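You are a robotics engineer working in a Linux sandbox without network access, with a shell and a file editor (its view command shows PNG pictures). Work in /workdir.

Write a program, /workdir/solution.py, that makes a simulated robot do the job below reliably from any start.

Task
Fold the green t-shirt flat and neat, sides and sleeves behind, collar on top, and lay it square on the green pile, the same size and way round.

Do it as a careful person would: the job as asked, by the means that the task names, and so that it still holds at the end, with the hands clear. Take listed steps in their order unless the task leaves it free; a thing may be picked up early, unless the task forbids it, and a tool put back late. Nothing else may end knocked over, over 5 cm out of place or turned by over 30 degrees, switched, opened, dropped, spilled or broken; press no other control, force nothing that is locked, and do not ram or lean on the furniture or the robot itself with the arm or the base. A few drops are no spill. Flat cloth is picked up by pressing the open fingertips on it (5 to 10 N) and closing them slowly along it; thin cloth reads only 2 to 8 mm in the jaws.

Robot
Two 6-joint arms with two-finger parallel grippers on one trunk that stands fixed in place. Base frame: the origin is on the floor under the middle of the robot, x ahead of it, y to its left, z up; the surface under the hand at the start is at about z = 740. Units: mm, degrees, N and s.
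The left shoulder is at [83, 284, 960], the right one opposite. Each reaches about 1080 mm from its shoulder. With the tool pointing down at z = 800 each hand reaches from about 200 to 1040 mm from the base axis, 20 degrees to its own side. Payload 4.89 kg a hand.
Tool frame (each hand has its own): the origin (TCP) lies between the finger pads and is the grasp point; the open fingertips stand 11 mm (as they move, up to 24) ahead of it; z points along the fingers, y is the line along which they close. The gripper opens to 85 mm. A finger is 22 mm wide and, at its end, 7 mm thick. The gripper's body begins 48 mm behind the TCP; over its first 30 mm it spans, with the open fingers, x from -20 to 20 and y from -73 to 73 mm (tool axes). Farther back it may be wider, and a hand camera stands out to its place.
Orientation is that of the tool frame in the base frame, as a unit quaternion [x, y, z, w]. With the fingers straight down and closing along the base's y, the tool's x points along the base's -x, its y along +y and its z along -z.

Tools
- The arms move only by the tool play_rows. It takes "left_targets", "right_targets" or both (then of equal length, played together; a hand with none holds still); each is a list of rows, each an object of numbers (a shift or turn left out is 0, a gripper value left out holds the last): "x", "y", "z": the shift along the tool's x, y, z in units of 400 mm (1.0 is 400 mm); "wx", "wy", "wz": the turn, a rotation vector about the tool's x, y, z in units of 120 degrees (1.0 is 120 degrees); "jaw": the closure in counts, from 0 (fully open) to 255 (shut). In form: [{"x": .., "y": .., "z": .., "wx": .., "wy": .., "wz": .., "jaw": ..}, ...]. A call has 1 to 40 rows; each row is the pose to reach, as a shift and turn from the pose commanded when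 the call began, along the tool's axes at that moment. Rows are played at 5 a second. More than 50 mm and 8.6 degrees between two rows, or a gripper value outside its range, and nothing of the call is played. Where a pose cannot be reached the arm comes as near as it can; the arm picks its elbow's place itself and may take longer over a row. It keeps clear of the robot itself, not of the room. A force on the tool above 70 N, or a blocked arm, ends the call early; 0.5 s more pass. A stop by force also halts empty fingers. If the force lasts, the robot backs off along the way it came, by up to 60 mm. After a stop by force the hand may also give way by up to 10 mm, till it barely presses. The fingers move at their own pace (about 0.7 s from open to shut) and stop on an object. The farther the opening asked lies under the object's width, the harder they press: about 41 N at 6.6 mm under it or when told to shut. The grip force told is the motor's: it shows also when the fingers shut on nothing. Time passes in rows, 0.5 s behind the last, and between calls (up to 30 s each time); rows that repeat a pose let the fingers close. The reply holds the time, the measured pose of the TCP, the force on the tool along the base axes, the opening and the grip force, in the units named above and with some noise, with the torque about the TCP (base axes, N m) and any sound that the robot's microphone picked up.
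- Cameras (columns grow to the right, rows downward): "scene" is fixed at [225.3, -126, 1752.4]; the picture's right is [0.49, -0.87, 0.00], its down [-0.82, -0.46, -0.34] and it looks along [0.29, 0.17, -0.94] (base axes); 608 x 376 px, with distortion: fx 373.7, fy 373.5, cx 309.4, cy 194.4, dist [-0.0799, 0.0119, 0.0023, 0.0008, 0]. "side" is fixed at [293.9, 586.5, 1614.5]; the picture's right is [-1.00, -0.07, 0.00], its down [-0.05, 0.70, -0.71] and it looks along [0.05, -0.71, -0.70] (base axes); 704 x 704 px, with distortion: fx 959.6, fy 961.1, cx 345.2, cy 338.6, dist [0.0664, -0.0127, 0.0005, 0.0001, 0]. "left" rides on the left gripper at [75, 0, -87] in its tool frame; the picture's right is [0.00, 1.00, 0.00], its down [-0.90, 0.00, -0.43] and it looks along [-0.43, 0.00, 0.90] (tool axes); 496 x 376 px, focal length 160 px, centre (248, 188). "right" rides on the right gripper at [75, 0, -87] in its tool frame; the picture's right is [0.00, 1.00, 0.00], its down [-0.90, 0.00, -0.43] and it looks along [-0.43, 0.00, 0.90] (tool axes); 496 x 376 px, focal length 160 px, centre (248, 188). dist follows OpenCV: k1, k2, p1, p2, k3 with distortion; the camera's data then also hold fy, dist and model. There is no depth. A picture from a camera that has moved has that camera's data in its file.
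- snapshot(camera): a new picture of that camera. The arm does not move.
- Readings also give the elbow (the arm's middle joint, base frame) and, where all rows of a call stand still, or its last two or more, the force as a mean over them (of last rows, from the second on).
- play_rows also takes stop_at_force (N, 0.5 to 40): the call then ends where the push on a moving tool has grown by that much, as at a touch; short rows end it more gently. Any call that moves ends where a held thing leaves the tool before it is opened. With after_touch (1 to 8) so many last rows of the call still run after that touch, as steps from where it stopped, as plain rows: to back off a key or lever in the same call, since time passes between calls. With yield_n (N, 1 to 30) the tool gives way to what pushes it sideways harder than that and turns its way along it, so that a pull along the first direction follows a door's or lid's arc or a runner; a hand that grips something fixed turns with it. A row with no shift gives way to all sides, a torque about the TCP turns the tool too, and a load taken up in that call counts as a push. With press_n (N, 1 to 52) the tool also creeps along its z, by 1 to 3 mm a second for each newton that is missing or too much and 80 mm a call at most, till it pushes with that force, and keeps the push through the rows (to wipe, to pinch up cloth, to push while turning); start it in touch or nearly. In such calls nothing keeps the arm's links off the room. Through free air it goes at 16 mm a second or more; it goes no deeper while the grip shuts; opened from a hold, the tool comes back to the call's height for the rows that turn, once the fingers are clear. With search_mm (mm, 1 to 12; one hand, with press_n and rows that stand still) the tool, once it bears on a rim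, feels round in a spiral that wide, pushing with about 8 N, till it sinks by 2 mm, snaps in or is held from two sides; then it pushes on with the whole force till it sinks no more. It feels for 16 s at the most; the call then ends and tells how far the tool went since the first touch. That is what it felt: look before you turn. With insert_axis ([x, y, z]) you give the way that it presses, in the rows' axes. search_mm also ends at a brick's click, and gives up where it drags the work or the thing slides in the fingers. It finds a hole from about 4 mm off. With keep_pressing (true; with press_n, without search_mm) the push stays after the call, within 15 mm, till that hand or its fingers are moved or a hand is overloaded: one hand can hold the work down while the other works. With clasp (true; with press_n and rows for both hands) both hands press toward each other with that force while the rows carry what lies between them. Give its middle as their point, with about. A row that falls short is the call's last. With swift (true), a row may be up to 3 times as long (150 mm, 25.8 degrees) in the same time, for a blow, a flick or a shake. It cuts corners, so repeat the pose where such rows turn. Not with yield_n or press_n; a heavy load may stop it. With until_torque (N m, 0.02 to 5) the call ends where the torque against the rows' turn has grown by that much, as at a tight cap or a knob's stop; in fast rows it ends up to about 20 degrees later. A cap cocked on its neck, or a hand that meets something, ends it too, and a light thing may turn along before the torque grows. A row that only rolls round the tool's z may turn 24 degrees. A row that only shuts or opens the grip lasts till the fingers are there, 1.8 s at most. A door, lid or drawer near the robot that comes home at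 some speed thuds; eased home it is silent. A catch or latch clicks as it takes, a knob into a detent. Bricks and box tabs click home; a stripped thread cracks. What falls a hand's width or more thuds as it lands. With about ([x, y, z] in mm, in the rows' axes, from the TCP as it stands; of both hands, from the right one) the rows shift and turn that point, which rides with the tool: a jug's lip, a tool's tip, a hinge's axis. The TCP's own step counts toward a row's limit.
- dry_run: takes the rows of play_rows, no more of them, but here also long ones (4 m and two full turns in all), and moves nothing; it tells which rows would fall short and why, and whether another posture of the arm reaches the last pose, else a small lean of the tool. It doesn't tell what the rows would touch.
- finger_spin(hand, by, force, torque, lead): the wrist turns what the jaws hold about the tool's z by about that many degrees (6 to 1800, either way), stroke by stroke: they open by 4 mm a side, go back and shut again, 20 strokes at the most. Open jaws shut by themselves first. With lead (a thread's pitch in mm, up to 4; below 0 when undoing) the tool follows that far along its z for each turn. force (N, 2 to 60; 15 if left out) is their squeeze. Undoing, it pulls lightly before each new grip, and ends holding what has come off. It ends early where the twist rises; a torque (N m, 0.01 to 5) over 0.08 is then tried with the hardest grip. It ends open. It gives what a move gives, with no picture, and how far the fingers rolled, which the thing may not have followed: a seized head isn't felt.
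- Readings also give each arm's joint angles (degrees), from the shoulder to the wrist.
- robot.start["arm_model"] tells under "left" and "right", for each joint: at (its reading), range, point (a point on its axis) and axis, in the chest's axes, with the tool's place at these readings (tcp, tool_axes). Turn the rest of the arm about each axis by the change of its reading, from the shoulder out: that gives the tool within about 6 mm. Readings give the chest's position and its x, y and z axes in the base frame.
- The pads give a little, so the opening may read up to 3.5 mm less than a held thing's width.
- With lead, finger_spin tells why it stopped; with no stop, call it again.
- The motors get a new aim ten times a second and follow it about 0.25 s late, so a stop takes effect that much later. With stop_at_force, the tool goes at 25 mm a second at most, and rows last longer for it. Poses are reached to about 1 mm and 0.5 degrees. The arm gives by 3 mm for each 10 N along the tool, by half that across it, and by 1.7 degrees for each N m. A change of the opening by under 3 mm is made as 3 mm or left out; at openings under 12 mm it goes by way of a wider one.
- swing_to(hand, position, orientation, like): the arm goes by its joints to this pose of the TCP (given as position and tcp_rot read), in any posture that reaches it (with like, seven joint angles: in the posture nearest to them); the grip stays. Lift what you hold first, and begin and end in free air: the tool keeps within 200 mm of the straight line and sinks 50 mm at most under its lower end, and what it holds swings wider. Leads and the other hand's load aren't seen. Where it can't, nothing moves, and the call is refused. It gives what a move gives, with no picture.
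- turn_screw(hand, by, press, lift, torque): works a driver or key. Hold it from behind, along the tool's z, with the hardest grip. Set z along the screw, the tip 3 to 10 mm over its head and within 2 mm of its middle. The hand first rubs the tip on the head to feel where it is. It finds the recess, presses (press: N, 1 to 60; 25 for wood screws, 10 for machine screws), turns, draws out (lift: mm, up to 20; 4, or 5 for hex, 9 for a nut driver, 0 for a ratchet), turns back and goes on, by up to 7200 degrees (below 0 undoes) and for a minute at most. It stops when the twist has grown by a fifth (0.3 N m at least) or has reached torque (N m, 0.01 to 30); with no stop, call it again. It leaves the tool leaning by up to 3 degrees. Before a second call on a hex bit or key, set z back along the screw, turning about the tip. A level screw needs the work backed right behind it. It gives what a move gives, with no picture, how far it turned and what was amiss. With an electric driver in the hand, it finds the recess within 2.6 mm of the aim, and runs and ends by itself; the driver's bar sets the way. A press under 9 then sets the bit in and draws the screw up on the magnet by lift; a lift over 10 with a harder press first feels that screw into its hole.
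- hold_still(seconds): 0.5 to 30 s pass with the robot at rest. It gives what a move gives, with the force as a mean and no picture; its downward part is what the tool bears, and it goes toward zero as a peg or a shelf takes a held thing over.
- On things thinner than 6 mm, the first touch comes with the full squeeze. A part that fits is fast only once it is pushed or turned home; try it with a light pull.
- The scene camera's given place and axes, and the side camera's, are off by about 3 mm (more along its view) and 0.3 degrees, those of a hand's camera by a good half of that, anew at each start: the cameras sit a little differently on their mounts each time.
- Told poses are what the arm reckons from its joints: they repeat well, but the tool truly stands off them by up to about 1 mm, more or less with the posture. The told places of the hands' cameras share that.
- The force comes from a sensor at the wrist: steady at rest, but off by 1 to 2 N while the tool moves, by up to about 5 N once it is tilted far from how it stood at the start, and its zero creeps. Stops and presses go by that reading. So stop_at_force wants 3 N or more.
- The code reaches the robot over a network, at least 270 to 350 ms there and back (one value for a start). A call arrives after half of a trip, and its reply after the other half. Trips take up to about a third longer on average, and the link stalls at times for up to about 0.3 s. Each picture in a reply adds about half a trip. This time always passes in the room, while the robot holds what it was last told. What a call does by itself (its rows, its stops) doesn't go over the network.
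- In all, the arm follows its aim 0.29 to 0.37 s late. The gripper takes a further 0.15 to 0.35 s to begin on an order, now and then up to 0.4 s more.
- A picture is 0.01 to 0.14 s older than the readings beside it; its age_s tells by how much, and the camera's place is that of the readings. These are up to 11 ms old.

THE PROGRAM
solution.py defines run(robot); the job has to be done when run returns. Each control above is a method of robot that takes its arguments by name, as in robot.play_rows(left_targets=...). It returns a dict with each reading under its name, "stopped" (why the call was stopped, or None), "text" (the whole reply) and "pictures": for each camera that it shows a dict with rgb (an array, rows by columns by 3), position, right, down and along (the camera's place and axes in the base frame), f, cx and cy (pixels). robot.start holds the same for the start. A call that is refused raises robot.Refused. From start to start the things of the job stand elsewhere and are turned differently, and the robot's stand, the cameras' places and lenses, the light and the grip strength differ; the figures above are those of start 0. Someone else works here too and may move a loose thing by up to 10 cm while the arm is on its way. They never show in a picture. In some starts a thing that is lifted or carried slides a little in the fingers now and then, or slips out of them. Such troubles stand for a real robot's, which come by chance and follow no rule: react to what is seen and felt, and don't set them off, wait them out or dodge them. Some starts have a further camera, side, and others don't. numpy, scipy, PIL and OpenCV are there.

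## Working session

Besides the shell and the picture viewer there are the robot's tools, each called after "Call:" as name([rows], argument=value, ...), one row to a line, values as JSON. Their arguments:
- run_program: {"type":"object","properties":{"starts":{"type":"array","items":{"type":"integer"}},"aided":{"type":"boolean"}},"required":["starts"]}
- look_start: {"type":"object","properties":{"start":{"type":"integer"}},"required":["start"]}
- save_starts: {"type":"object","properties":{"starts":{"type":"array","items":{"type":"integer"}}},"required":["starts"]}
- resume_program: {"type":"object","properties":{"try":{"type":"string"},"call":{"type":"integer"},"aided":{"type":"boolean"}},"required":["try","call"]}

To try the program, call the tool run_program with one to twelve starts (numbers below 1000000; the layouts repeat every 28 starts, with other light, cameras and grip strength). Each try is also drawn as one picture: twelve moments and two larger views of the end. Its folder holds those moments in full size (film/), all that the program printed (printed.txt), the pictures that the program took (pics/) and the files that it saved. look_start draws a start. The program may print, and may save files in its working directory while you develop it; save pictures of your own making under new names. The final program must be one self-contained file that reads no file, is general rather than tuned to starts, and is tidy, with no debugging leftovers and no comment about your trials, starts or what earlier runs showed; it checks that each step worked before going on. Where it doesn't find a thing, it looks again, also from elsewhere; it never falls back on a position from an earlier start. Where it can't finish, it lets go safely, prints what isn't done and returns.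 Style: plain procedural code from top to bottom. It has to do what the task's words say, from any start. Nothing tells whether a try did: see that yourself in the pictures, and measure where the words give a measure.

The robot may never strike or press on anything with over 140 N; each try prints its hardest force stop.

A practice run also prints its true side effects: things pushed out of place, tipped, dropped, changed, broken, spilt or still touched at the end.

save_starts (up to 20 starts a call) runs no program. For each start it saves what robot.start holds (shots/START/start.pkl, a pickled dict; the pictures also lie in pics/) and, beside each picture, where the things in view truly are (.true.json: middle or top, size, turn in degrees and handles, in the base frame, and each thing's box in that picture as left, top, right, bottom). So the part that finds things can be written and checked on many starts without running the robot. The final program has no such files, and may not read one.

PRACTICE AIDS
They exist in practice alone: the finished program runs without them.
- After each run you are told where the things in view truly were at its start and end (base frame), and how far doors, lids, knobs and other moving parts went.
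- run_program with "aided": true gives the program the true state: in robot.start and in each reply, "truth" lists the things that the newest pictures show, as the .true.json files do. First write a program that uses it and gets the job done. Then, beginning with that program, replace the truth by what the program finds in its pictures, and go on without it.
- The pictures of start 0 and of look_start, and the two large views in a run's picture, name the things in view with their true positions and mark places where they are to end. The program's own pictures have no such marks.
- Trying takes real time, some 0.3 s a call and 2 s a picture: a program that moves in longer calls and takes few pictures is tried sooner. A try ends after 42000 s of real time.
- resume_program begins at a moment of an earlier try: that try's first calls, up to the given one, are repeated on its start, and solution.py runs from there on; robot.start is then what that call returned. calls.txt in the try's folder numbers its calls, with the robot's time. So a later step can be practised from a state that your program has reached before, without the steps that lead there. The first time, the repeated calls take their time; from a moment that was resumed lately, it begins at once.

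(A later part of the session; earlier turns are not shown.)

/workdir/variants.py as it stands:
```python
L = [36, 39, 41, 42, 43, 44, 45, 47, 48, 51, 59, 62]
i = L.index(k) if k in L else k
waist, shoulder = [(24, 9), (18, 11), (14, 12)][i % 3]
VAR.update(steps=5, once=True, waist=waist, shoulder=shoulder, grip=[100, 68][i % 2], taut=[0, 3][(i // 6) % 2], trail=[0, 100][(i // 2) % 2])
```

```bash
cd /workdir && wc -l core.py dev.py variants.py && sed -n 1,420p core.py
```

```text
 1133 core.py
   46 dev.py
    4 variants.py
 1183 total
"""Spread a crumpled t-shirt, fold it, and lay it square on the pile of folded ones.

Lengths are in mm and angles in degrees, in the robot's base frame.
"""
import itertools

import cv2
import numpy as np
from scipy.ndimage import binary_fill_holes, gaussian_filter1d, label
from scipy.spatial.transform import Rotation, Slerp

HANDS = ("left", "right")
SIDE = {"left": 1, "right": -1}
TABLE = 740.0                      # height of the table's top
TIP = 24.0                         # the shut fingertips stand this far ahead of the TCP
HEM, LENGTH = 350.0, 475.0         # rough width and length of the spread shirt
STATIONS = np.arange(45, 400, 50)  # distances from the hem at which the shirt's sides are checked
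BITE = 7.0                         # an edge is pinched this much deeper than a tip
WOOD = np.array([155.0, 128.0, 92.0])  # the table's colour, to which each camera is balanced
UP = np.array([0.0, 0.0, 1.0])
DOWN = Rotation.from_quat([0, 1, 0, 0])

state = {}
VAR = {}


# ---------------------------------------------------------------- geometry

def xy(x, y):
    return np.array([x, y], float)


def at(point, z):
    return np.array([point[0], point[1], z], float)


def norm(v):
    return np.linalg.norm(v, axis=-1)


def unit(v):
    return v / np.maximum(norm(v), 1e-9)[..., None]


def wrap(angle):
    return (angle + 180) % 360 - 180


def bearing(v):
    return np.degrees(np.arctan2(v[..., 1], v[..., 0]))


def toward(angle):
    return xy(np.cos(np.radians(angle)), np.sin(np.radians(angle)))


def left_of(v):
    return xy(-v[1], v[0])


# ---------------------------------------------------------------- a model of the arms

# Each link is a row of six beads: post, upper arm, elbow, forearm, two wrist links, gripper, knuckles, fingers, camera.
RADII = np.repeat([68, 76, 66, 46, 44, 44, 44, 24, 18, 24], 6)
# The robot keeps a hand farther from the other arm's thick links than from the rest of it.
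SHY = np.outer(np.arange(60) < 18, np.arange(60) >= 36)
SPACING = (RADII[:, None] + RADII + 20 * (SHY | SHY.T)).astype(np.float32)
# Ways to hold the tool, as (turn, direction of lean, lean). In the level ones both fingertips touch the table.
FREE = np.array([(turn, way, lean) for turn in (0, -30, 30, -60, 60) for lean in (0, 7, 14, 22, 30, 40, 50, 62, 76, 90)
                 for way in (range(-180, 180, 45) if lean else [0])], float)
LEVEL = np.array([(turn, 0, lean) for turn in range(-75, 76, 15) for lean in range(-52, 53, 4)], float)


def heading(hand, p):
    """The direction of the arm's plane when its wrist is over p."""
    dx, dy = p[..., 0] - 60, p[..., 1] - 420 * SIDE[hand]
    return np.degrees(np.arctan2(dy, dx) + SIDE[hand] * np.arcsin(134 / np.maximum(np.hypot(dx, dy), 140)))


def arm(hand, p, rot):
    """For tool poses: beads along the links, the room left to limits and furniture, and the last joint's angle."""
    p = np.atleast_2d(p)
    x, y, z = rot.as_matrix().reshape(-1, 3, 3).transpose(2, 0, 1)
    wrist2 = p - 242 * z
    a = np.radians(heading(hand, wrist2))
    out = np.stack([np.cos(a), np.sin(a), 0 * a], -1)
    across = np.cross(UP, out)
    inward = -SIDE[hand] * across
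    link = unit(np.cross(z, across))
    wrist1 = wrist2 - 100 * link
    base = np.array([60, 420 * SIDE[hand], 960]) + 0 * p
    radius, rise = ((wrist1 - base) * out).sum(1), wrist1[:, 2] - 960
    reach = np.hypot(radius, rise)
    c = np.clip(reach, 60, 816)
    a = np.arctan2(rise, radius) + np.arccos(np.clip((425 ** 2 + c * c - 392 ** 2) / (850 * c), -1, 1))
    elbow = base + 425 * (np.cos(a)[:, None] * out + np.sin(a)[:, None] * UP)
    fore = base + radius[:, None] * out + rise[:, None] * UP
    links = [(base - 170 * UP, base + 20 * UP), (base + 138 * inward, elbow + 138 * inward),
             (elbow + 150 * inward, elbow), (elbow, fore), (fore - 15 * inward, wrist1), (wrist1 - 20 * link, wrist2),
             (wrist2 - 20 * z, p - 75 * z), (p - 55 * z - 45 * y, p - 55 * z + 45 * y), (p - 55 * z, p + 15 * z),
             (p - 100 * z, p - 90 * z + 78 * x)]
    beads = np.stack([s + (e - s) * t for s, e in links for t in np.linspace(0, 1, 6)], 1)
    roll = np.degrees(np.arctan2((x * np.cross(z, link)).sum(1), -(x * link).sum(1)))
    itself = (norm(beads[:, 24:, None] - beads[:, None, :12]) - RADII[24:, None] - RADII[:12]).min((1, 2))
    trunk = (np.maximum(beads[:, 24:, 0] - 175, beads[:, 24:, 2] - 805) - RADII[24:]).min(1)
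    wall = (state["table"]["far"] - beads[..., 0] - RADII).min(1)
    height = beads[..., 2] - RADII - TABLE
    room = np.min([798 - reach, radius - 170, (168 - abs(roll)) * 3, itself - 10, trunk - 15, wall - 20,
                   height[:, 12:42].min(1) - 15, height[:, -1] - 8, (norm(np.cross(z, across)) - 0.35) * 200], 0)
    return beads, room, roll


def roll_of(hand, pose):
    return arm(hand, *pose)[2][0]


def gap(left, right):
    """The least distance between the two arms, from their beads."""
    a, b = left.astype(np.float32), right.astype(np.float32)
    square = (a * a).sum(-1)[..., :, None] + (b * b).sum(-1)[..., None, :] - 2 * a @ np.swapaxes(b, -1, -2)
    return (np.sqrt(np.maximum(square, 0)) - SPACING).min((-1, -2))


def stances(hand, tip, yaw, level=False):
    """Tool poses with the fingertips at tip that close along about yaw + 90, and what each of them costs."""
    plane = heading(hand, tip)
    turn, way, lean = (LEVEL if level else FREE).T
    yaw = plane + np.clip(yaw - plane, -165, 165) + turn
    way = yaw if level else plane + way
    rot = Rotation.from_euler("ZYZ", np.c_[way, -lean, yaw - way], degrees=True) * DOWN
    z = rot.apply(UP)
    p = tip - TIP * z + np.outer(11 * norm(z[:, :2]), UP)
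    beads, room, _ = arm(hand, p, rot)
    cost = abs(turn) / 12 + abs(lean) / 8 + np.maximum(-room, 0) + 100 * (abs(yaw - plane) > 166)
    best = np.argsort(cost + 4 * level)[:180]
    return dict(p=p[best], rot=rot[best], z=z[best], beads=beads[best], turn=turn[best],
                cost=cost[best] * (3 if level else 1))


def cheapest_path(steps, other):
    """One stance for each step, changing smoothly and clear of the other arm's beads. Returns their numbers and the cost."""
    total, trail = 0, []
    for i, step in enumerate(steps):
        if i:
            last = steps[i - 1]
            both = total + 16 * (1 - step["z"] @ last["z"].T) + abs(step["turn"][:, None] - last["turn"]) / 20
            trail.append(both.argmin(1))
            total = both.min(1)
        total = total + step["cost"] + (np.maximum(32 - gap(step["beads"], other[i]), 0) / 2 if other else 0)
    picks = [total.argmin()]
    for back in trail[::-1]:
        picks.append(back[picks[-1]])
    return picks[::-1], total.min()


def plan(ways, holding=()):
    """Tool poses for ways of (fingertip point, closing direction). A way begins with a pinch unless the hand is holding.

    Returns for each hand the poses that lead to each point of its way, and the least room that the arms have there.
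    There are no poses where the arms would meet.
    """
    lengths = np.max([norm(np.diff([w[0] for w in way], axis=0)) for way in ways.values()], 0)
    counts = np.r_[1, np.maximum(np.ceil(lengths / 90), 1)].astype(int)
    times = np.cumsum(np.repeat(1 / counts, counts)) - 1
    choices = []
    for hand, way in ways.items():
        dense = np.stack([np.interp(times, range(len(way)), c) for c in np.array([[*p, a - 90] for p, a in way]).T], -1)
        points, yaws = dense[:, :3], dense[:, 3]
        rolls = yaws - heading(hand, points)
        halves = sorted(range(-5, 6), key=lambda k: abs(rolls + 180 * k).max())[:2]
        if hand in holding:
            halves = [round((roll_of(hand, state["pose"][hand]) - rolls[0]) / 180)]
        choices.append([])
        for k in halves:
            first = stances(hand, points[0], yaws[0] + 180 * k, hand not in holding)
            turn = 0 if hand in holding else first["turn"][0]
            twist = abs(rolls + 180 * k + turn)
            if not choices[-1] or twist.max() < 195:
                steps = [stances(hand, p, a + 180 * k + turn) for p, a in zip(points[1:], yaws[1:])]
                choices[-1].append(([dict(first, turn=first["turn"] - turn)] + steps, np.maximum(twist - 165, 0).sum() / 8 + twist.mean() / 100))
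    best = None
    for combination in itertools.product(*choices):
        steps, picks, costs, other = {hand: c[0] for hand, c in zip(ways, combination)}, {}, {}, None
        for hand in list(ways) * len(ways):
            picks[hand], costs[hand] = cheapest_path(steps[hand], other)
            other = [step["beads"][i] for step, i in zip(steps[hand], picks[hand])]
        total = sum(costs.values()) + sum(c[1] for c in combination)
        if best is None or total < best[0]:
            best = total, {hand: [(step["p"][i], step["rot"][i]) for step, i in zip(steps[hand], picks[hand])] for hand in ways}
    poses = {hand: [raised(hand, pose, 0) for pose in way] for hand, way in best[1].items()}
    between = clearance(poses)[1]
    if between < -10:
        return None, -np.inf
    legs = {hand: [way[end - count:end] for count, end in zip(counts, np.cumsum(counts))] for hand, way in poses.items()}
    return legs, min(clearance(best[1])[0], between)


def clearance(ways):
    """The least room that the arms have along their poses: to their limits, and to each other. Below 0 they get stuck."""
    arms = [arm(hand, np.array([q[0] for q in way]), Rotation.concatenate([q[1] for q in way])) for hand, way in ways.items()]
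    return min(a[1].min() for a in arms) + 18, gap(arms[0][0], arms[1][0]).min() - 8 if len(arms) == 2 else np.inf


def raised(hand, pose, rise):
    """The pose that much higher, and as much nearer to the shoulder as the arm then needs."""
    back = at(-toward(heading(hand, pose[0])), 0)
    places = pose[0] + rise * UP + np.outer(np.arange(0, 0.8 * rise + 60, 6), back)
    room = arm(hand, places, Rotation.concatenate([pose[1]] * len(places)))[1]
    return places[np.argmax(np.minimum(room, -8) - np.arange(len(places)))], pose[1]


def rest_pose(hand):
    return np.array([470.0, 470.0 * SIDE[hand], 1080.0]), DOWN


def viewpoint(hand, point, height, yaw):
    """A tool pose from which the hand's camera looks down on the point from that height."""
    place, ray = state["camera"][hand]
    plane = heading(hand, point)
    turn, way, lean = FREE.T
    rot = Rotation.from_euler("ZYZ", np.c_[plane + way, -lean, yaw + turn - plane - way], degrees=True) * DOWN
    rot = rot * Rotation.align_vectors([UP], [ray])[0]
    p = point - rot.apply(place + height * ray)
    i = np.argmin(abs(turn) / 30 + lean / 8 + np.maximum(-arm(hand, p, rot)[1], 0))
    return p[i], rot[i]


# ---------------------------------------------------------------- moving

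def measured(hand):
    reading = state["reading"]
    return np.array(reading[hand + "_position"], float), Rotation.from_quat(reading[hand + "_tcp_rot"])


def fingertips(hand):
    p, rot = state["pose"][hand]
    return p + TIP * rot.apply(UP)


def holds(hand):
    return 0.8 < state["reading"][hand + "_opening"] < 22


def shifted(pose, shift):
    return pose[0] + shift, pose[1]


def play(tracks, openings=None, **options):
    """Play a pose a row for each hand. Returns whether the rows ran to their end."""
    def row(origin, pose, opening):
        shift = origin[1].inv().apply(pose[0] - origin[0]) / 400
        turn = (origin[1].inv() * pose[1]).as_rotvec(degrees=True) / 120
        values = dict(zip(("x", "y", "z", "wx", "wy", "wz"), map(float, [*shift, *turn])))
        if opening is not None:
            values["jaw"] = float(np.interp(opening, [0, 14, 29.5, 49.2, 72.4, 85], [255, 200, 160, 107, 40, 0]))
        return values

    count = max(map(len, tracks.values()))
    openings = np.broadcast_to(openings, count)
    for start in range(0, count, 40):
        part = slice(start, start + 40)
        rows = {hand + "_targets": [row(state["pose"][hand], *step) for step in zip(track[part], openings[part])]
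                for hand, track in tracks.items()}
        state["reading"] = state["robot"].play_rows(**rows, **options)
        arrived = not state["reading"]["stopped"]
        for hand, track in tracks.items():
            (p, rot), (aim, aimed) = measured(hand), track[part][-1]
            force = np.array(state["reading"][hand + "_ft_force"])
            loaded = norm(force) > 4
            off = np.degrees((rot.inv() * aimed).magnitude())
            state["pose"][hand] = p - 0.3 * force * loaded, rot if off > (3 if loaded else 0.7) else aimed
            arrived = arrived and (norm(p - aim) < 12 or "press_n" in options)
        if not arrived:
            return False
    return True


def unwound(hand, start, end):
    """Poses from start to end such that the last joint does not pass its stop."""
    a, b = roll_of(hand, start), roll_of(hand, end)
    def spin(angle):
        return Rotation.from_euler("z", angle, degrees=True)
    lean = Slerp([0, 1], Rotation.concatenate([start[1] * spin(a), end[1] * spin(b)]))
    steps = np.linspace(0, 1, int(abs(b - a) // 50) + 2)[1:]
    return [(start[0] + (end[0] - start[0]) * t, lean(t) * spin(-a - (b - a) * t)) for t in steps]


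def paced(ways, step):
    """Rows of at most that length through the poses of each hand, which the hands pass together."""
    keys = {}
    for hand, way in ways.items():
        times, poses = [0.0], [state["pose"][hand]]
        for i, pose in enumerate(way):
            more = unwound(hand, poses[-1], pose)
            poses += more
            times += list(i + np.arange(1, len(more) + 1) / len(more))
        keys[hand] = times, np.array([q[0] for q in poses]), Slerp(times, Rotation.concatenate([q[1] for q in poses]))

    def sample(hand, t):
        times, points, turns = keys[hand]
        return np.stack([np.interp(t, times, c) for c in points.T], -1), turns(t)

    times = np.unique(np.round(np.concatenate([k[0] for k in keys.values()]), 9))
    rows = np.full(len(times) - 1, 1e-3)
    for hand in ways:
        p, rot = sample(hand, times)
        turned = np.degrees((rot[:-1].inv() * rot[1:]).magnitude())
        rows = np.max([rows, norm(np.diff(p, axis=0)) / step, turned / (8.2 * max(step / 48, 1))], 0)
    rows = np.r_[0, np.cumsum(rows)]
    for count in itertools.count(1):
        ramp = np.arange(1, count + 1)
        speed = np.minimum(1, np.minimum(ramp, ramp[::-1]) / 2.5)
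        if speed.sum() >= rows[-1]:
            break
    times = np.interp(np.cumsum(speed) / speed.sum() * rows[-1], rows, times)
    return {hand: list(zip(*sample(hand, times))) for hand in ways}


def move(ways, step=48, opening=None, **options):
    tracks = paced(ways, step)
    if step > 50:
        tracks = {hand: track + track[-1:] for hand, track in tracks.items()}
        options["swift"] = True
    return play(tracks, opening, **options)


def travel(goals, opening=None):
    """Bring empty hands to poses, high over the cloth, and one after the other where they would meet."""
    def high(hand, pose):
        return raised(hand, pose, max(0, TABLE + 170 - pose[0][2]))

    over, rest = {hand: high(hand, goals[hand]) for hand in goals}, {hand: rest_pose(hand) for hand in goals}
    for attempt in range(3):
        stay = {hand: high(hand, state["pose"][hand]) for hand in goals}
        routes = [[]] + [[wait | {lead: over[lead]}] for wait in (stay, rest) for lead in goals] if attempt == 0 else []
        routes += [[rest]] + [[stay | {first: rest[first]}, rest, rest | {lead: over[lead]}] for first in goals for lead in goals]
        best = None
        for route in routes:
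            ways = {hand: [poses[hand] for poses in [stay, *route, over, goals]] for hand in goals}
            tracks = {hand: [state["pose"][hand]] for hand in HANDS} | paced(ways, 60)
            room, between = clearance({hand: track[2:] or track[-1:] for hand, track in tracks.items()})
            score = min(room, between, 12)
            if between > -10 and (best is None or score > best[0] + 3):
                best = score, ways
            if score == 12:
                break
        if best and move(best[1], 80 if attempt == 0 else 40, opening):
            return True
    return False


def let_go(hands=HANDS):
    play({hand: [state["pose"][hand]] for hand in hands}, 30)


def set_down():
    """Let go of what the hands still hold. What they hold high up is first lowered onto the table, away from the pile."""
    close = norm(fingertips("left") - fingertips("right")) < 450
    hands = [hand for hand in HANDS if holds(hand) or close]
    if any(holds(hand) and fingertips(hand)[2] > TABLE + 120 for hand in hands):
        tips = np.array([fingertips(hand) for hand in hands])
        aside = at(work_place() + xy(-50, 170) - tips[:, :2].mean(0), 0)
        for shift in (aside, min(0, TABLE + 110 - tips[:, 2].min()) * UP):
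            move({hand: [raised(hand, shifted(state["pose"][hand], shift), 0)] for hand in hands})
    let_go()


def pinch(poses, view=None, inward=None, opening=45, force=7):
    """Press the open fingertips on the cloth and shut them, at the first pose of each hand.

    Given the way into the cloth, only the outer fingers move: they push its edge against the inner ones.
    Where the cloth no longer seems to lie as in the view, this is put off once, for a new look.
    """
    starts, sweeps = {}, {}
    for hand, way in poses.items():
        across = way[0][0][1].apply([0, 1, 0])
        sweeps[hand] = across * (0 if inward is None else np.sign(across[:2] @ inward) * (opening / 2 - 1.5))
        starts[hand] = shifted(way[0][0], -sweeps[hand])
    if not travel({hand: raised(hand, starts[hand], 55) for hand in poses}, opening):
        return False
    state["doubt"] = view is not None and not state["doubt"] and not still_there(view, next(iter(poses)))
    if state["doubt"]:
        return False
    move({hand: [starts[hand]] for hand in poses}, 25, stop_at_force=20)
    if inward is None:
        play({hand: [state["pose"][hand]] for hand in poses}, 0, press_n=force)
    else:
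        shut = np.array([0.25, 0.5, 0.75, 1, 1, 1, 1])
        play({hand: [shifted(state["pose"][hand], sweeps[hand] * t) for t in np.r_[0, shut[:-1]]] for hand in poses},
             opening * (1 - shut), press_n=force)
    if all(holds(hand) for hand in poses):
        return True
    let_go(poses)
    return False


def carry(poses, start=1, end=None, step=48):
    """Move hands that hold cloth through their poses. Returns whether they got there and still hold it."""
    ways = {hand: sum(way[start:end], []) for hand, way in poses.items()}
    for pace in (step, 20):
        if move(ways, pace):
            break
        off = sum(norm([q[0] for q in way] - state["pose"][hand][0]) for hand, way in ways.items())
        ways = {hand: way[min(np.argmin(off) + 1, len(way) - 1):] for hand, way in ways.items()}
    return all(holds(hand) and norm(state["pose"][hand][0] - way[-1][0]) < 45 for hand, way in ways.items())


# ---------------------------------------------------------------- seeing

PIXEL = 2.0
GRID = np.stack(np.meshgrid(1400 - PIXEL * np.arange(660), 950 - PIXEL * np.arange(1000), indexing="ij"), -1).astype(np.float32)


def to_pixels(points):
    return (GRID[0, 0] - points)[..., ::-1] / PIXEL


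def project(picture, points):
    """Columns and rows at which the picture shows the points."""
    d = points - np.asarray(picture["position"], np.float32)
```

```bash
cd /workdir && sed -n 420,800p core.py
```

```text
    d = points - np.asarray(picture["position"], np.float32)
    x, y, z = [d @ np.asarray(picture[axis], np.float32) for axis in ("right", "down", "along")]
    x, y = x / np.maximum(z, 1e-3), y / np.maximum(z, 1e-3)
    if "dist" in picture:
        k1, k2, p1, p2, k3 = map(float, picture["dist"])
        r2 = np.minimum(x * x + y * y, 2)
        k = 1 + r2 * (k1 + r2 * (k2 + r2 * k3))
        x, y = x * k + 2 * p1 * x * y + p2 * (r2 + 2 * x * x), y * k + p1 * (r2 + 2 * y * y) + 2 * p2 * x * y
    return picture["cx"] + picture["f"] * x, picture["cy"] + picture.get("fy", picture["f"]) * y


def look(hand, picture=None):
    """A picture from the hand's camera, cut off above the fingers. Notes where the camera sits on the hand."""
    picture = dict(picture or state["robot"].snapshot(camera=hand)["pictures"][hand], name=hand)
    p, rot = measured(hand)
    rows = int(project(picture, p + rot.apply([14, 0, 27]))[1])
    picture["whole"], picture["rgb"] = picture["rgb"], picture["rgb"][:rows]
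    middle = np.tan(np.arctan((np.array([0, rows]) - picture["cy"]) / picture["f"]).mean())
    ray = unit(picture["along"] + middle * np.array(picture["down"]))
    state["camera"][hand] = rot.inv().apply(picture["position"] - p), rot.inv().apply(ray)
    return picture


def sample(picture, points):
    """The picture's colours at a grid of points, and where it shows them."""
    cols, rows = [np.clip(c, -9, 9999).astype(np.float32) for c in project(picture, points)]
    height, width = picture["rgb"].shape[:2]
    seen = (cols > 1) & (cols < width - 2) & (rows > 1) & (rows < height - 2)
    return cv2.remap(picture["rgb"].astype(np.float32), cols, rows, cv2.INTER_CUBIC), seen


def woodlike(image):
    r, g, b = np.moveaxis(image, -1, 0)
    return (r > 0.97 * g) & (r > 1.3 * b) & (g > 1.1 * b) & (r > 45)


def on_table(margin=6):
    t, x, y = state["table"], GRID[..., 0], GRID[..., 1]
    return (x > t["near"] + margin) & (x < t["far"] - margin) & (y < t["left"] - margin) & (y > t["right"] + margin)


def overhead(pictures, z=TABLE + 4):
    """The pictures drawn onto the level plane at height z, with masks of what they show there."""
    points = np.dstack([GRID, np.full(GRID.shape[:2], z, np.float32)])
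    image, best = np.zeros_like(points), np.full(GRID.shape[:2], np.inf)
    for picture in pictures:
        colours, seen = sample(picture, points)
        wood = colours[seen & on_table() & woodlike(colours)]
        if len(wood) > 5000:
            state["balance"][picture["name"]] = WOOD / np.median(wood, 0)
        d = points - np.asarray(picture["position"], np.float32)
        cost = norm(d) / picture["f"] + 3 * norm(d[..., :2]) / abs(d[..., 2])
        take = seen & (cost < best)
        image[take], best[take] = colours[take] * state["balance"].get(picture["name"], 1), cost[take]
    r, g, b = np.moveaxis(cv2.GaussianBlur(image, (0, 0), 0.7), -1, 0)
    green = (r < 0.97 * g) & (g > 1.15 * b) & (g > 20)
    flame = (r > 2.6 * b) & (r > 1.2 * g) & (r > 110)
    white = (b > 0.8 * r) & (b > 140) & on_table()
    cloth = cv2.morphologyEx((green | flame | white).astype(np.uint8), cv2.MORPH_CLOSE, disc(5)) > 0
    return dict(image=image, seen=np.isfinite(best), green=green, flame=flame, white=white, wood=woodlike(image), z=z,
                cloth=binary_fill_holes(cloth & on_table(-8)), eyes=[np.array(p["position"]) for p in pictures])


def disc(radius):
    size = 2 * round(radius / PIXEL) + 1
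    return cv2.getStructuringElement(cv2.MORPH_ELLIPSE, (size, size))


def blobs(mask, radius=3, least=4000):
    """The parts of a mask that a disc fits into, the largest first."""
    mask = cv2.morphologyEx(mask.astype(np.uint8), cv2.MORPH_OPEN, disc(radius))
    _, labels, stats, _ = cv2.connectedComponentsWithStats(mask, connectivity=4)
    return [labels == i for i in np.argsort(-stats[:, 4]) if i and stats[i, 4] * PIXEL ** 2 > least]


def outline(mask):
    """Points every 2 mm round a blob, with the blob on their left."""
    contour = max(cv2.findContours(mask.astype(np.uint8), cv2.RETR_EXTERNAL, cv2.CHAIN_APPROX_NONE)[0], key=len)[:, 0]
    points = gaussian_filter1d(GRID[contour[:, 1], contour[:, 0]].astype(float), 1.5, axis=0, mode="wrap")
    if cv2.contourArea(points.astype(np.float32), oriented=True) < 0:
        points = points[::-1]
    run = np.r_[0, np.cumsum(norm(np.diff(points, axis=0)))]
    points = np.stack([np.interp(np.arange(0, run[-1], 2), run, c) for c in points.T], -1)
    ahead = unit(np.roll(points, -2, 0) - np.roll(points, 2, 0))
    return points + ahead[:, ::-1] * [1, -1] * PIXEL / 2


def survey(centre, height, z):
    """Look down on the table round the centre with both hands."""
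    travel({hand: viewpoint(hand, at(centre + xy(0, SIDE[hand] * 0.45 * height), z), height, 90 * SIDE[hand]) for hand in HANDS})
    return overhead([look(hand) for hand in HANDS], z)


def still_there(view, hand):
    """Whether the cloth under the hand lies as it did in the view."""
    picture = look(hand)
    now = overhead([dict(picture, rgb=picture["whole"])], view["z"])
    near = (norm(GRID - fingertips(hand)[:2]) < 70) & now["seen"] & view["seen"]
    gone = now["wood"] & ~now["cloth"] & (cv2.erode(view["cloth"].astype(np.uint8), disc(14)) > 0)
    come = now["green"] & (cv2.dilate(view["cloth"].astype(np.uint8), disc(35)) == 0)
    return (near & (gone | come)).sum() * PIXEL ** 2 < 500


def scan(x, lengthwise):
    """Look over the table from high up, along its length or across it."""
    travel({hand: viewpoint(hand, at((x, 280 * SIDE[hand]), TABLE), 620, 0 if lengthwise else 90 * SIDE[hand]) for hand in HANDS})
    return [look(hand) for hand in HANDS]


def table_extent(pictures, axis, band):
    """From where to where the table reaches along an axis, judged within a band of the other one. Else None."""
    view = overhead(pictures, TABLE)
    counted = view["seen"] & (GRID[..., 1 - axis] > band[0]) & (GRID[..., 1 - axis] < band[1])
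    share = ((view["green"] | view["wood"]) & counted).sum(1 - axis) / (counted.sum(1 - axis) + 1)
    labels, count = label(share > 0.7)
    if count == 0:
        return None
    along = (GRID[:, 0, 0], GRID[0, :, 1])[axis][labels == 1 + np.argmax(np.bincount(labels)[1:])]
    return float(along.min()), float(along.max())


def find_table(x):
    """Note where the table's edges are, with a first look at that distance. Returns a view of the table, or None."""
    table = state["table"] = dict(near=100, far=1400, left=950, right=-1050)
    pictures = scan(x, False)
    depth = table_extent(pictures, 0, (-350, 350))
    if depth is None:
        return None
    table["near"], table["far"] = depth
    pictures += scan(np.mean(depth) - 40, True)
    length = table_extent(pictures, 1, depth)
    if length is None:
        return None
    table["right"], table["left"] = length
    return overhead(pictures, TABLE + 20)


def edge_lines(points, centre, ahead):
    """The median distances of an outline's four sides from a centre: ahead, left, behind, right."""
    distances = []
    for direction in (ahead, left_of(ahead), -ahead, -left_of(ahead)):
        out, along = (points - centre) @ direction, (points - centre) @ left_of(direction)
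        distances.append(np.median(out[(out > 0) & (abs(along) < 0.6 * abs(along).max())]))
    return np.array(distances)


def rectangle(points, ahead):
    """The rectangle that an outline follows, turned as nearly as possible toward ahead."""
    centre = (points.min(0) + points.max(0)) / 2
    for _ in range(3):
        slopes = []
        for direction in (left_of(ahead), -left_of(ahead)):
            out, along = (points - centre) @ direction, (points - centre) @ left_of(direction)
            side = (out > 0) & (abs(along) < 0.65 * abs(along).max())
            slopes.append(np.polyfit(along[side], out[side], 1)[0])
        ahead = toward(bearing(ahead) - np.degrees(np.arctan(np.mean(slopes))))
        front, left, back, right = edge_lines(points, centre, ahead)
        centre = centre + ahead * (front - back) / 2 + left_of(ahead) * (left - right) / 2
    return dict(centre=centre, ahead=ahead, length=front + back, width=left + right)


def logo(view, mask):
    """The middle of the flame within a mask and the direction in which it points, or None."""
    flames = blobs(view["flame"] & mask, 2, 400)
    if not flames:
        return None
    flame = GRID[flames[0]].mean(0)
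    bars = blobs(view["white"] & mask & (norm(GRID - flame) < 75), 3, 300)
    return (flame, unit(flame - GRID[bars[0]].mean(0))) if bars else None


def spot_pile(view):
    """The middle of the squarest piece of cloth that shows a logo, or None."""
    best = None
    for part in blobs(view["cloth"], 30, 25000):
        points = outline(part)
        centre, size, _ = cv2.minAreaRect(points.astype(np.float32))
        fill = area(points) / (size[0] * size[1])
        if fill > 0.82 and (view["flame"] & part).any() and (best is None or fill > best[0]):
            best = fill, np.array(centre)


def top_height(pictures, centre):
    """The height at which two pictures agree on the print round the centre."""
    patch = np.stack(np.meshgrid(np.arange(-60, 61, 2), np.arange(-60, 61, 2)), -1) + centre
    heights, scores = np.arange(TABLE, TABLE + 150), []
    for z in heights:
        points = np.dstack([patch, np.full(patch.shape[:2], z)])
        a, b = [sample(picture, points)[0][..., 0].ravel() for picture in pictures]
        scores.append(np.corrcoef(a, b)[0, 1])
    return heights[np.nanargmax(scores)]


def look_at_pile(centre):
    """Two pictures from the right hand, the second from straight above the centre."""
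    pictures = []
    for shift in (xy(0, 170), xy(0, 0)):
        travel({"left": rest_pose("left"), "right": viewpoint("right", at(centre + shift, TABLE + 40), 350, 0)})
        pictures.append(look("right"))
    return pictures


def measure_pile(centre):
    """Look at the pile from close by. Returns its rectangle, with ahead toward the collar, or None."""
    for _ in range(3):
        pictures = look_at_pile(centre)
        view = overhead(pictures[1:], TABLE + 40)
        parts = [part for part in blobs(view["cloth"], 20, 25000) if logo(view, part)]
        if not parts:
            return None
        part = min(parts, key=lambda part: norm(GRID[part].mean(0) - centre))
        seen_at, flame = GRID[part].mean(0).astype(float), logo(view, part)[0]
        if norm(seen_at - centre) < 35:
            top = top_height(pictures, flame)
            view = overhead(pictures[1:], top - 10)
            part = min(blobs(view["cloth"], 20, 25000), key=lambda part: norm(GRID[part].mean(0) - centre))
            mark = logo(view, part)
            return mark and dict(rectangle(outline(part), mark[1]), top=top + 4, flame=mark[0])
        centre = seen_at
    return None


def find_pile():
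    """Note where the table and the pile are. Returns a view of the table, or None."""
    for x in (560, 760, 400):
        view = find_table(x)
        centre = view and spot_pile(view)
        state["pile"] = None if centre is None else measure_pile(centre)
        if state["pile"]:
            return view
    return None


def follow_pile():
    """Measure the pile anew, as it may have been moved. A measure that the shirt spoils is passed over."""
    pile = measure_pile(state["pile"]["centre"])
    if pile and all(abs(pile[key] - state["pile"][key]) < 10 for key in ("length", "width", "top")):
        state["pile"] = pile


def pile_corners(margin=0):
    pile = state["pile"]
    ahead, left = pile["ahead"] * (pile["length"] / 2 + margin), left_of(pile["ahead"]) * (pile["width"] / 2 + margin)
    return pile["centre"] + np.array([ahead + left, ahead - left, -ahead - left, -ahead + left])


def pile_shadow(view):
    """The part of a view that the pile fills."""
    foot, mask = pile_corners(16), np.zeros(GRID.shape[:2], np.uint8)
    eye = min(view["eyes"], key=lambda eye: norm(eye[:2] - state["pile"]["centre"]))
    top = eye[:2] + (foot - eye[:2]) * (eye[2] - view["z"]) / (eye[2] - state["pile"]["top"])
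    cv2.fillConvexPoly(mask, cv2.convexHull(to_pixels(np.r_[foot, top]).astype(np.int32)), 1)
    return mask > 0


def shirt_in(view):
    """The mask of the shirt in a view, or None."""
    parts = blobs(view["cloth"] & ~pile_shadow(view))
    return parts[0] if parts else None


def find_shirt(centre, height=420, z=TABLE + 4):
    """Look for the shirt round the centre, then all over the table. Returns a view with its mask and outline, or None."""
    middle = (state["table"]["near"] + state["table"]["far"]) / 2 - 40
    found = None
    for _ in range(3):
        view = survey(centre, height, z)
        mask = shirt_in(view)
        if mask is None:
            mask = shirt_in(overhead(scan(middle, False) + scan(middle, True)))
            if mask is None:
                break
        else:
            found = dict(view, shirt=mask, outline=outline(mask))
            if view["seen"][cv2.dilate(mask.astype(np.uint8), disc(8)) > 0].all():
                break
        centre, height = GRID[mask].mean(0).astype(float), 420
    return found


def area(points):
    return cv2.contourArea(points.astype(np.float32))


def lies_open(points):
    return area(points) > 0.76 * HEM * LENGTH


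def in_frame(points, origin, ahead):
    """How far the points lie ahead of the origin, and how far to its left."""
    return (points - origin) @ ahead, (points - origin) @ left_of(ahead)


def tip_grip(points, i, inset=14):
    """Where to pinch the tip at point i of an outline, and the direction into the cloth."""
    inward = unit(points[np.arange(i - 22, i + 23) % len(points)].mean(0) - points[i])
    ahead = points[(i + 22) % len(points)] - points[i - 22]
    inward = unit(inward + unit(left_of(ahead)))
    return points[i] + inset * inward, bearing(inward)


def find_hem(points):
    """The hem's corners in an outline, in the order of the outline, or None."""
    before, after = points - np.roll(points, 25, 0), np.roll(points, -25, 0) - points
    bend = wrap(bearing(after) - bearing(before))
    corners = [i for i in np.flatnonzero(bend > 50) if bend[i] == bend[np.arange(i - 20, i + 21) % len(points)].max()]
    best, slack = None, 1.6 if lies_open(points) else 1
    for i, j in itertools.permutations(corners, 2):
        edge = points[np.arange(i, j if j > i else j + len(points)) % len(points)]
        along, width = unit(points[j] - points[i]), norm(points[j] - points[i])
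        bulge = abs((edge - points[i]) @ left_of(along)).max()
        if not 0.75 * HEM < width < 1.1 * HEM or bulge > 25 * slack:
            continue
        sides = [points[(k + way * np.arange(20, 70)) % len(points)] - points[k] for k, way in ((i, -1), (j, 1))]
        slant = max(abs(wrap(bearing(side) - bearing(along) - 90)).max() for side in sides)
        flaw = slant + bulge + abs(width - HEM) / 5
        if slant < 28 * slack and (best is None or flaw < best[0]):
            best = flaw, points[i], points[j]
    return best and best[1:]


def fit_body(points, origin, ahead, width=None):
    """Fit a frame (the hem's middle and the way to the collar) to an outline, with the shirt's measures. Else None.

    Given the spread shirt's width, the middle line is reckoned from a side that is still unfolded, if there is just one.
    """
    for _ in range(3):
        u, v = in_frame(points, origin, ahead)
        bands = [(u > 60) & (u < 220) & (v * way > 0) for way in (1, -1)] + [(u < 60) & (abs(v) < 70)]
        if not (0.9 * LENGTH < u.max() < 1.1 * LENGTH and all(band.any() for band in bands)):
            return None
        sides = [np.median(v[band]) for band in bands[:2]]
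        collar = [points[np.argmax(np.where(abs(v * way - 60) < 45, u, 0))] for way in (1, -1)]
        middle = np.mean(sides)
        if width and abs(middle) > 20 and 0.62 * width < sides[0] - sides[1] < 0.87 * width:
            middle = sides[int(middle < 0)] - np.sign(middle) * width / 2
        waist = origin + ahead * 140 + left_of(ahead) * middle
        origin = origin + ahead * np.median(u[bands[2]])
        ahead = unit(np.mean(collar, 0) - waist)
        origin = waist + ahead * ((origin - waist) @ ahead)
    if not 72 < norm(collar[0] - collar[1]) < 130:
        return None
    return dict(origin=origin, ahead=ahead, length=(np.mean(collar, 0) - origin) @ ahead, width=width or sides[0] - sides[1])


def side_profile(points, body, way):
    """How far one side of an outline lies from the middle line, at each of the STATIONS."""
    u, v = in_frame(points, body["origin"], body["ahead"])
    return np.array([(way * v)[abs(u - station) < 25].max(initial=0) for station in STATIONS])


def measure_body(points):
    """The frame of a shirt that lies spread flat, or None."""
    hem = find_hem(points)
    body = hem and fit_body(points, (hem[0] + hem[1]) / 2, left_of(unit(hem[1] - hem[0])))
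    if not body or body["width"] < 0.92 * HEM or body["length"] < 0.96 * LENGTH:
        return None
    sides = np.array([side_profile(points, body, way) for way in (1, -1)]) - body["width"] / 2
    square = abs((hem[1] - hem[0]) @ body["ahead"]) < 45
    return body if square and abs(sides[:, :4]).max() < 24 and sides[:, 6:].max(1).min() > -10 else None


def measure_packet(points, ahead):
    """The rectangle of a shirt that lies folded to the pile's size, or None."""
    packet, pile = rectangle(points, ahead), state["pile"]
    length, width = np.ptp(in_frame(points, packet["centre"], packet["ahead"]), axis=1)
    fits = abs(length - 10 - pile["length"]) < 22 and abs(width + 12 - pile["width"]) < 25
    return packet if fits and area(points) > 0.8 * length * width else None


def corner_grip(mask, direction, inset=14):
    """The point of a mask that lies farthest in a direction and that far inside."""
    inside = GRID[cv2.distanceTransform(mask.astype(np.uint8), cv2.DIST_L2, 5) * PIXEL >= inset + 1].astype(float)
    return inside[np.argmax(inside @ direction)]


# ---------------------------------------------------------------- spreading

def work_place():
    """Where the middle of the hem lies for folding: in reach of both arms, left of the pile. The collar points to the left."""
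```

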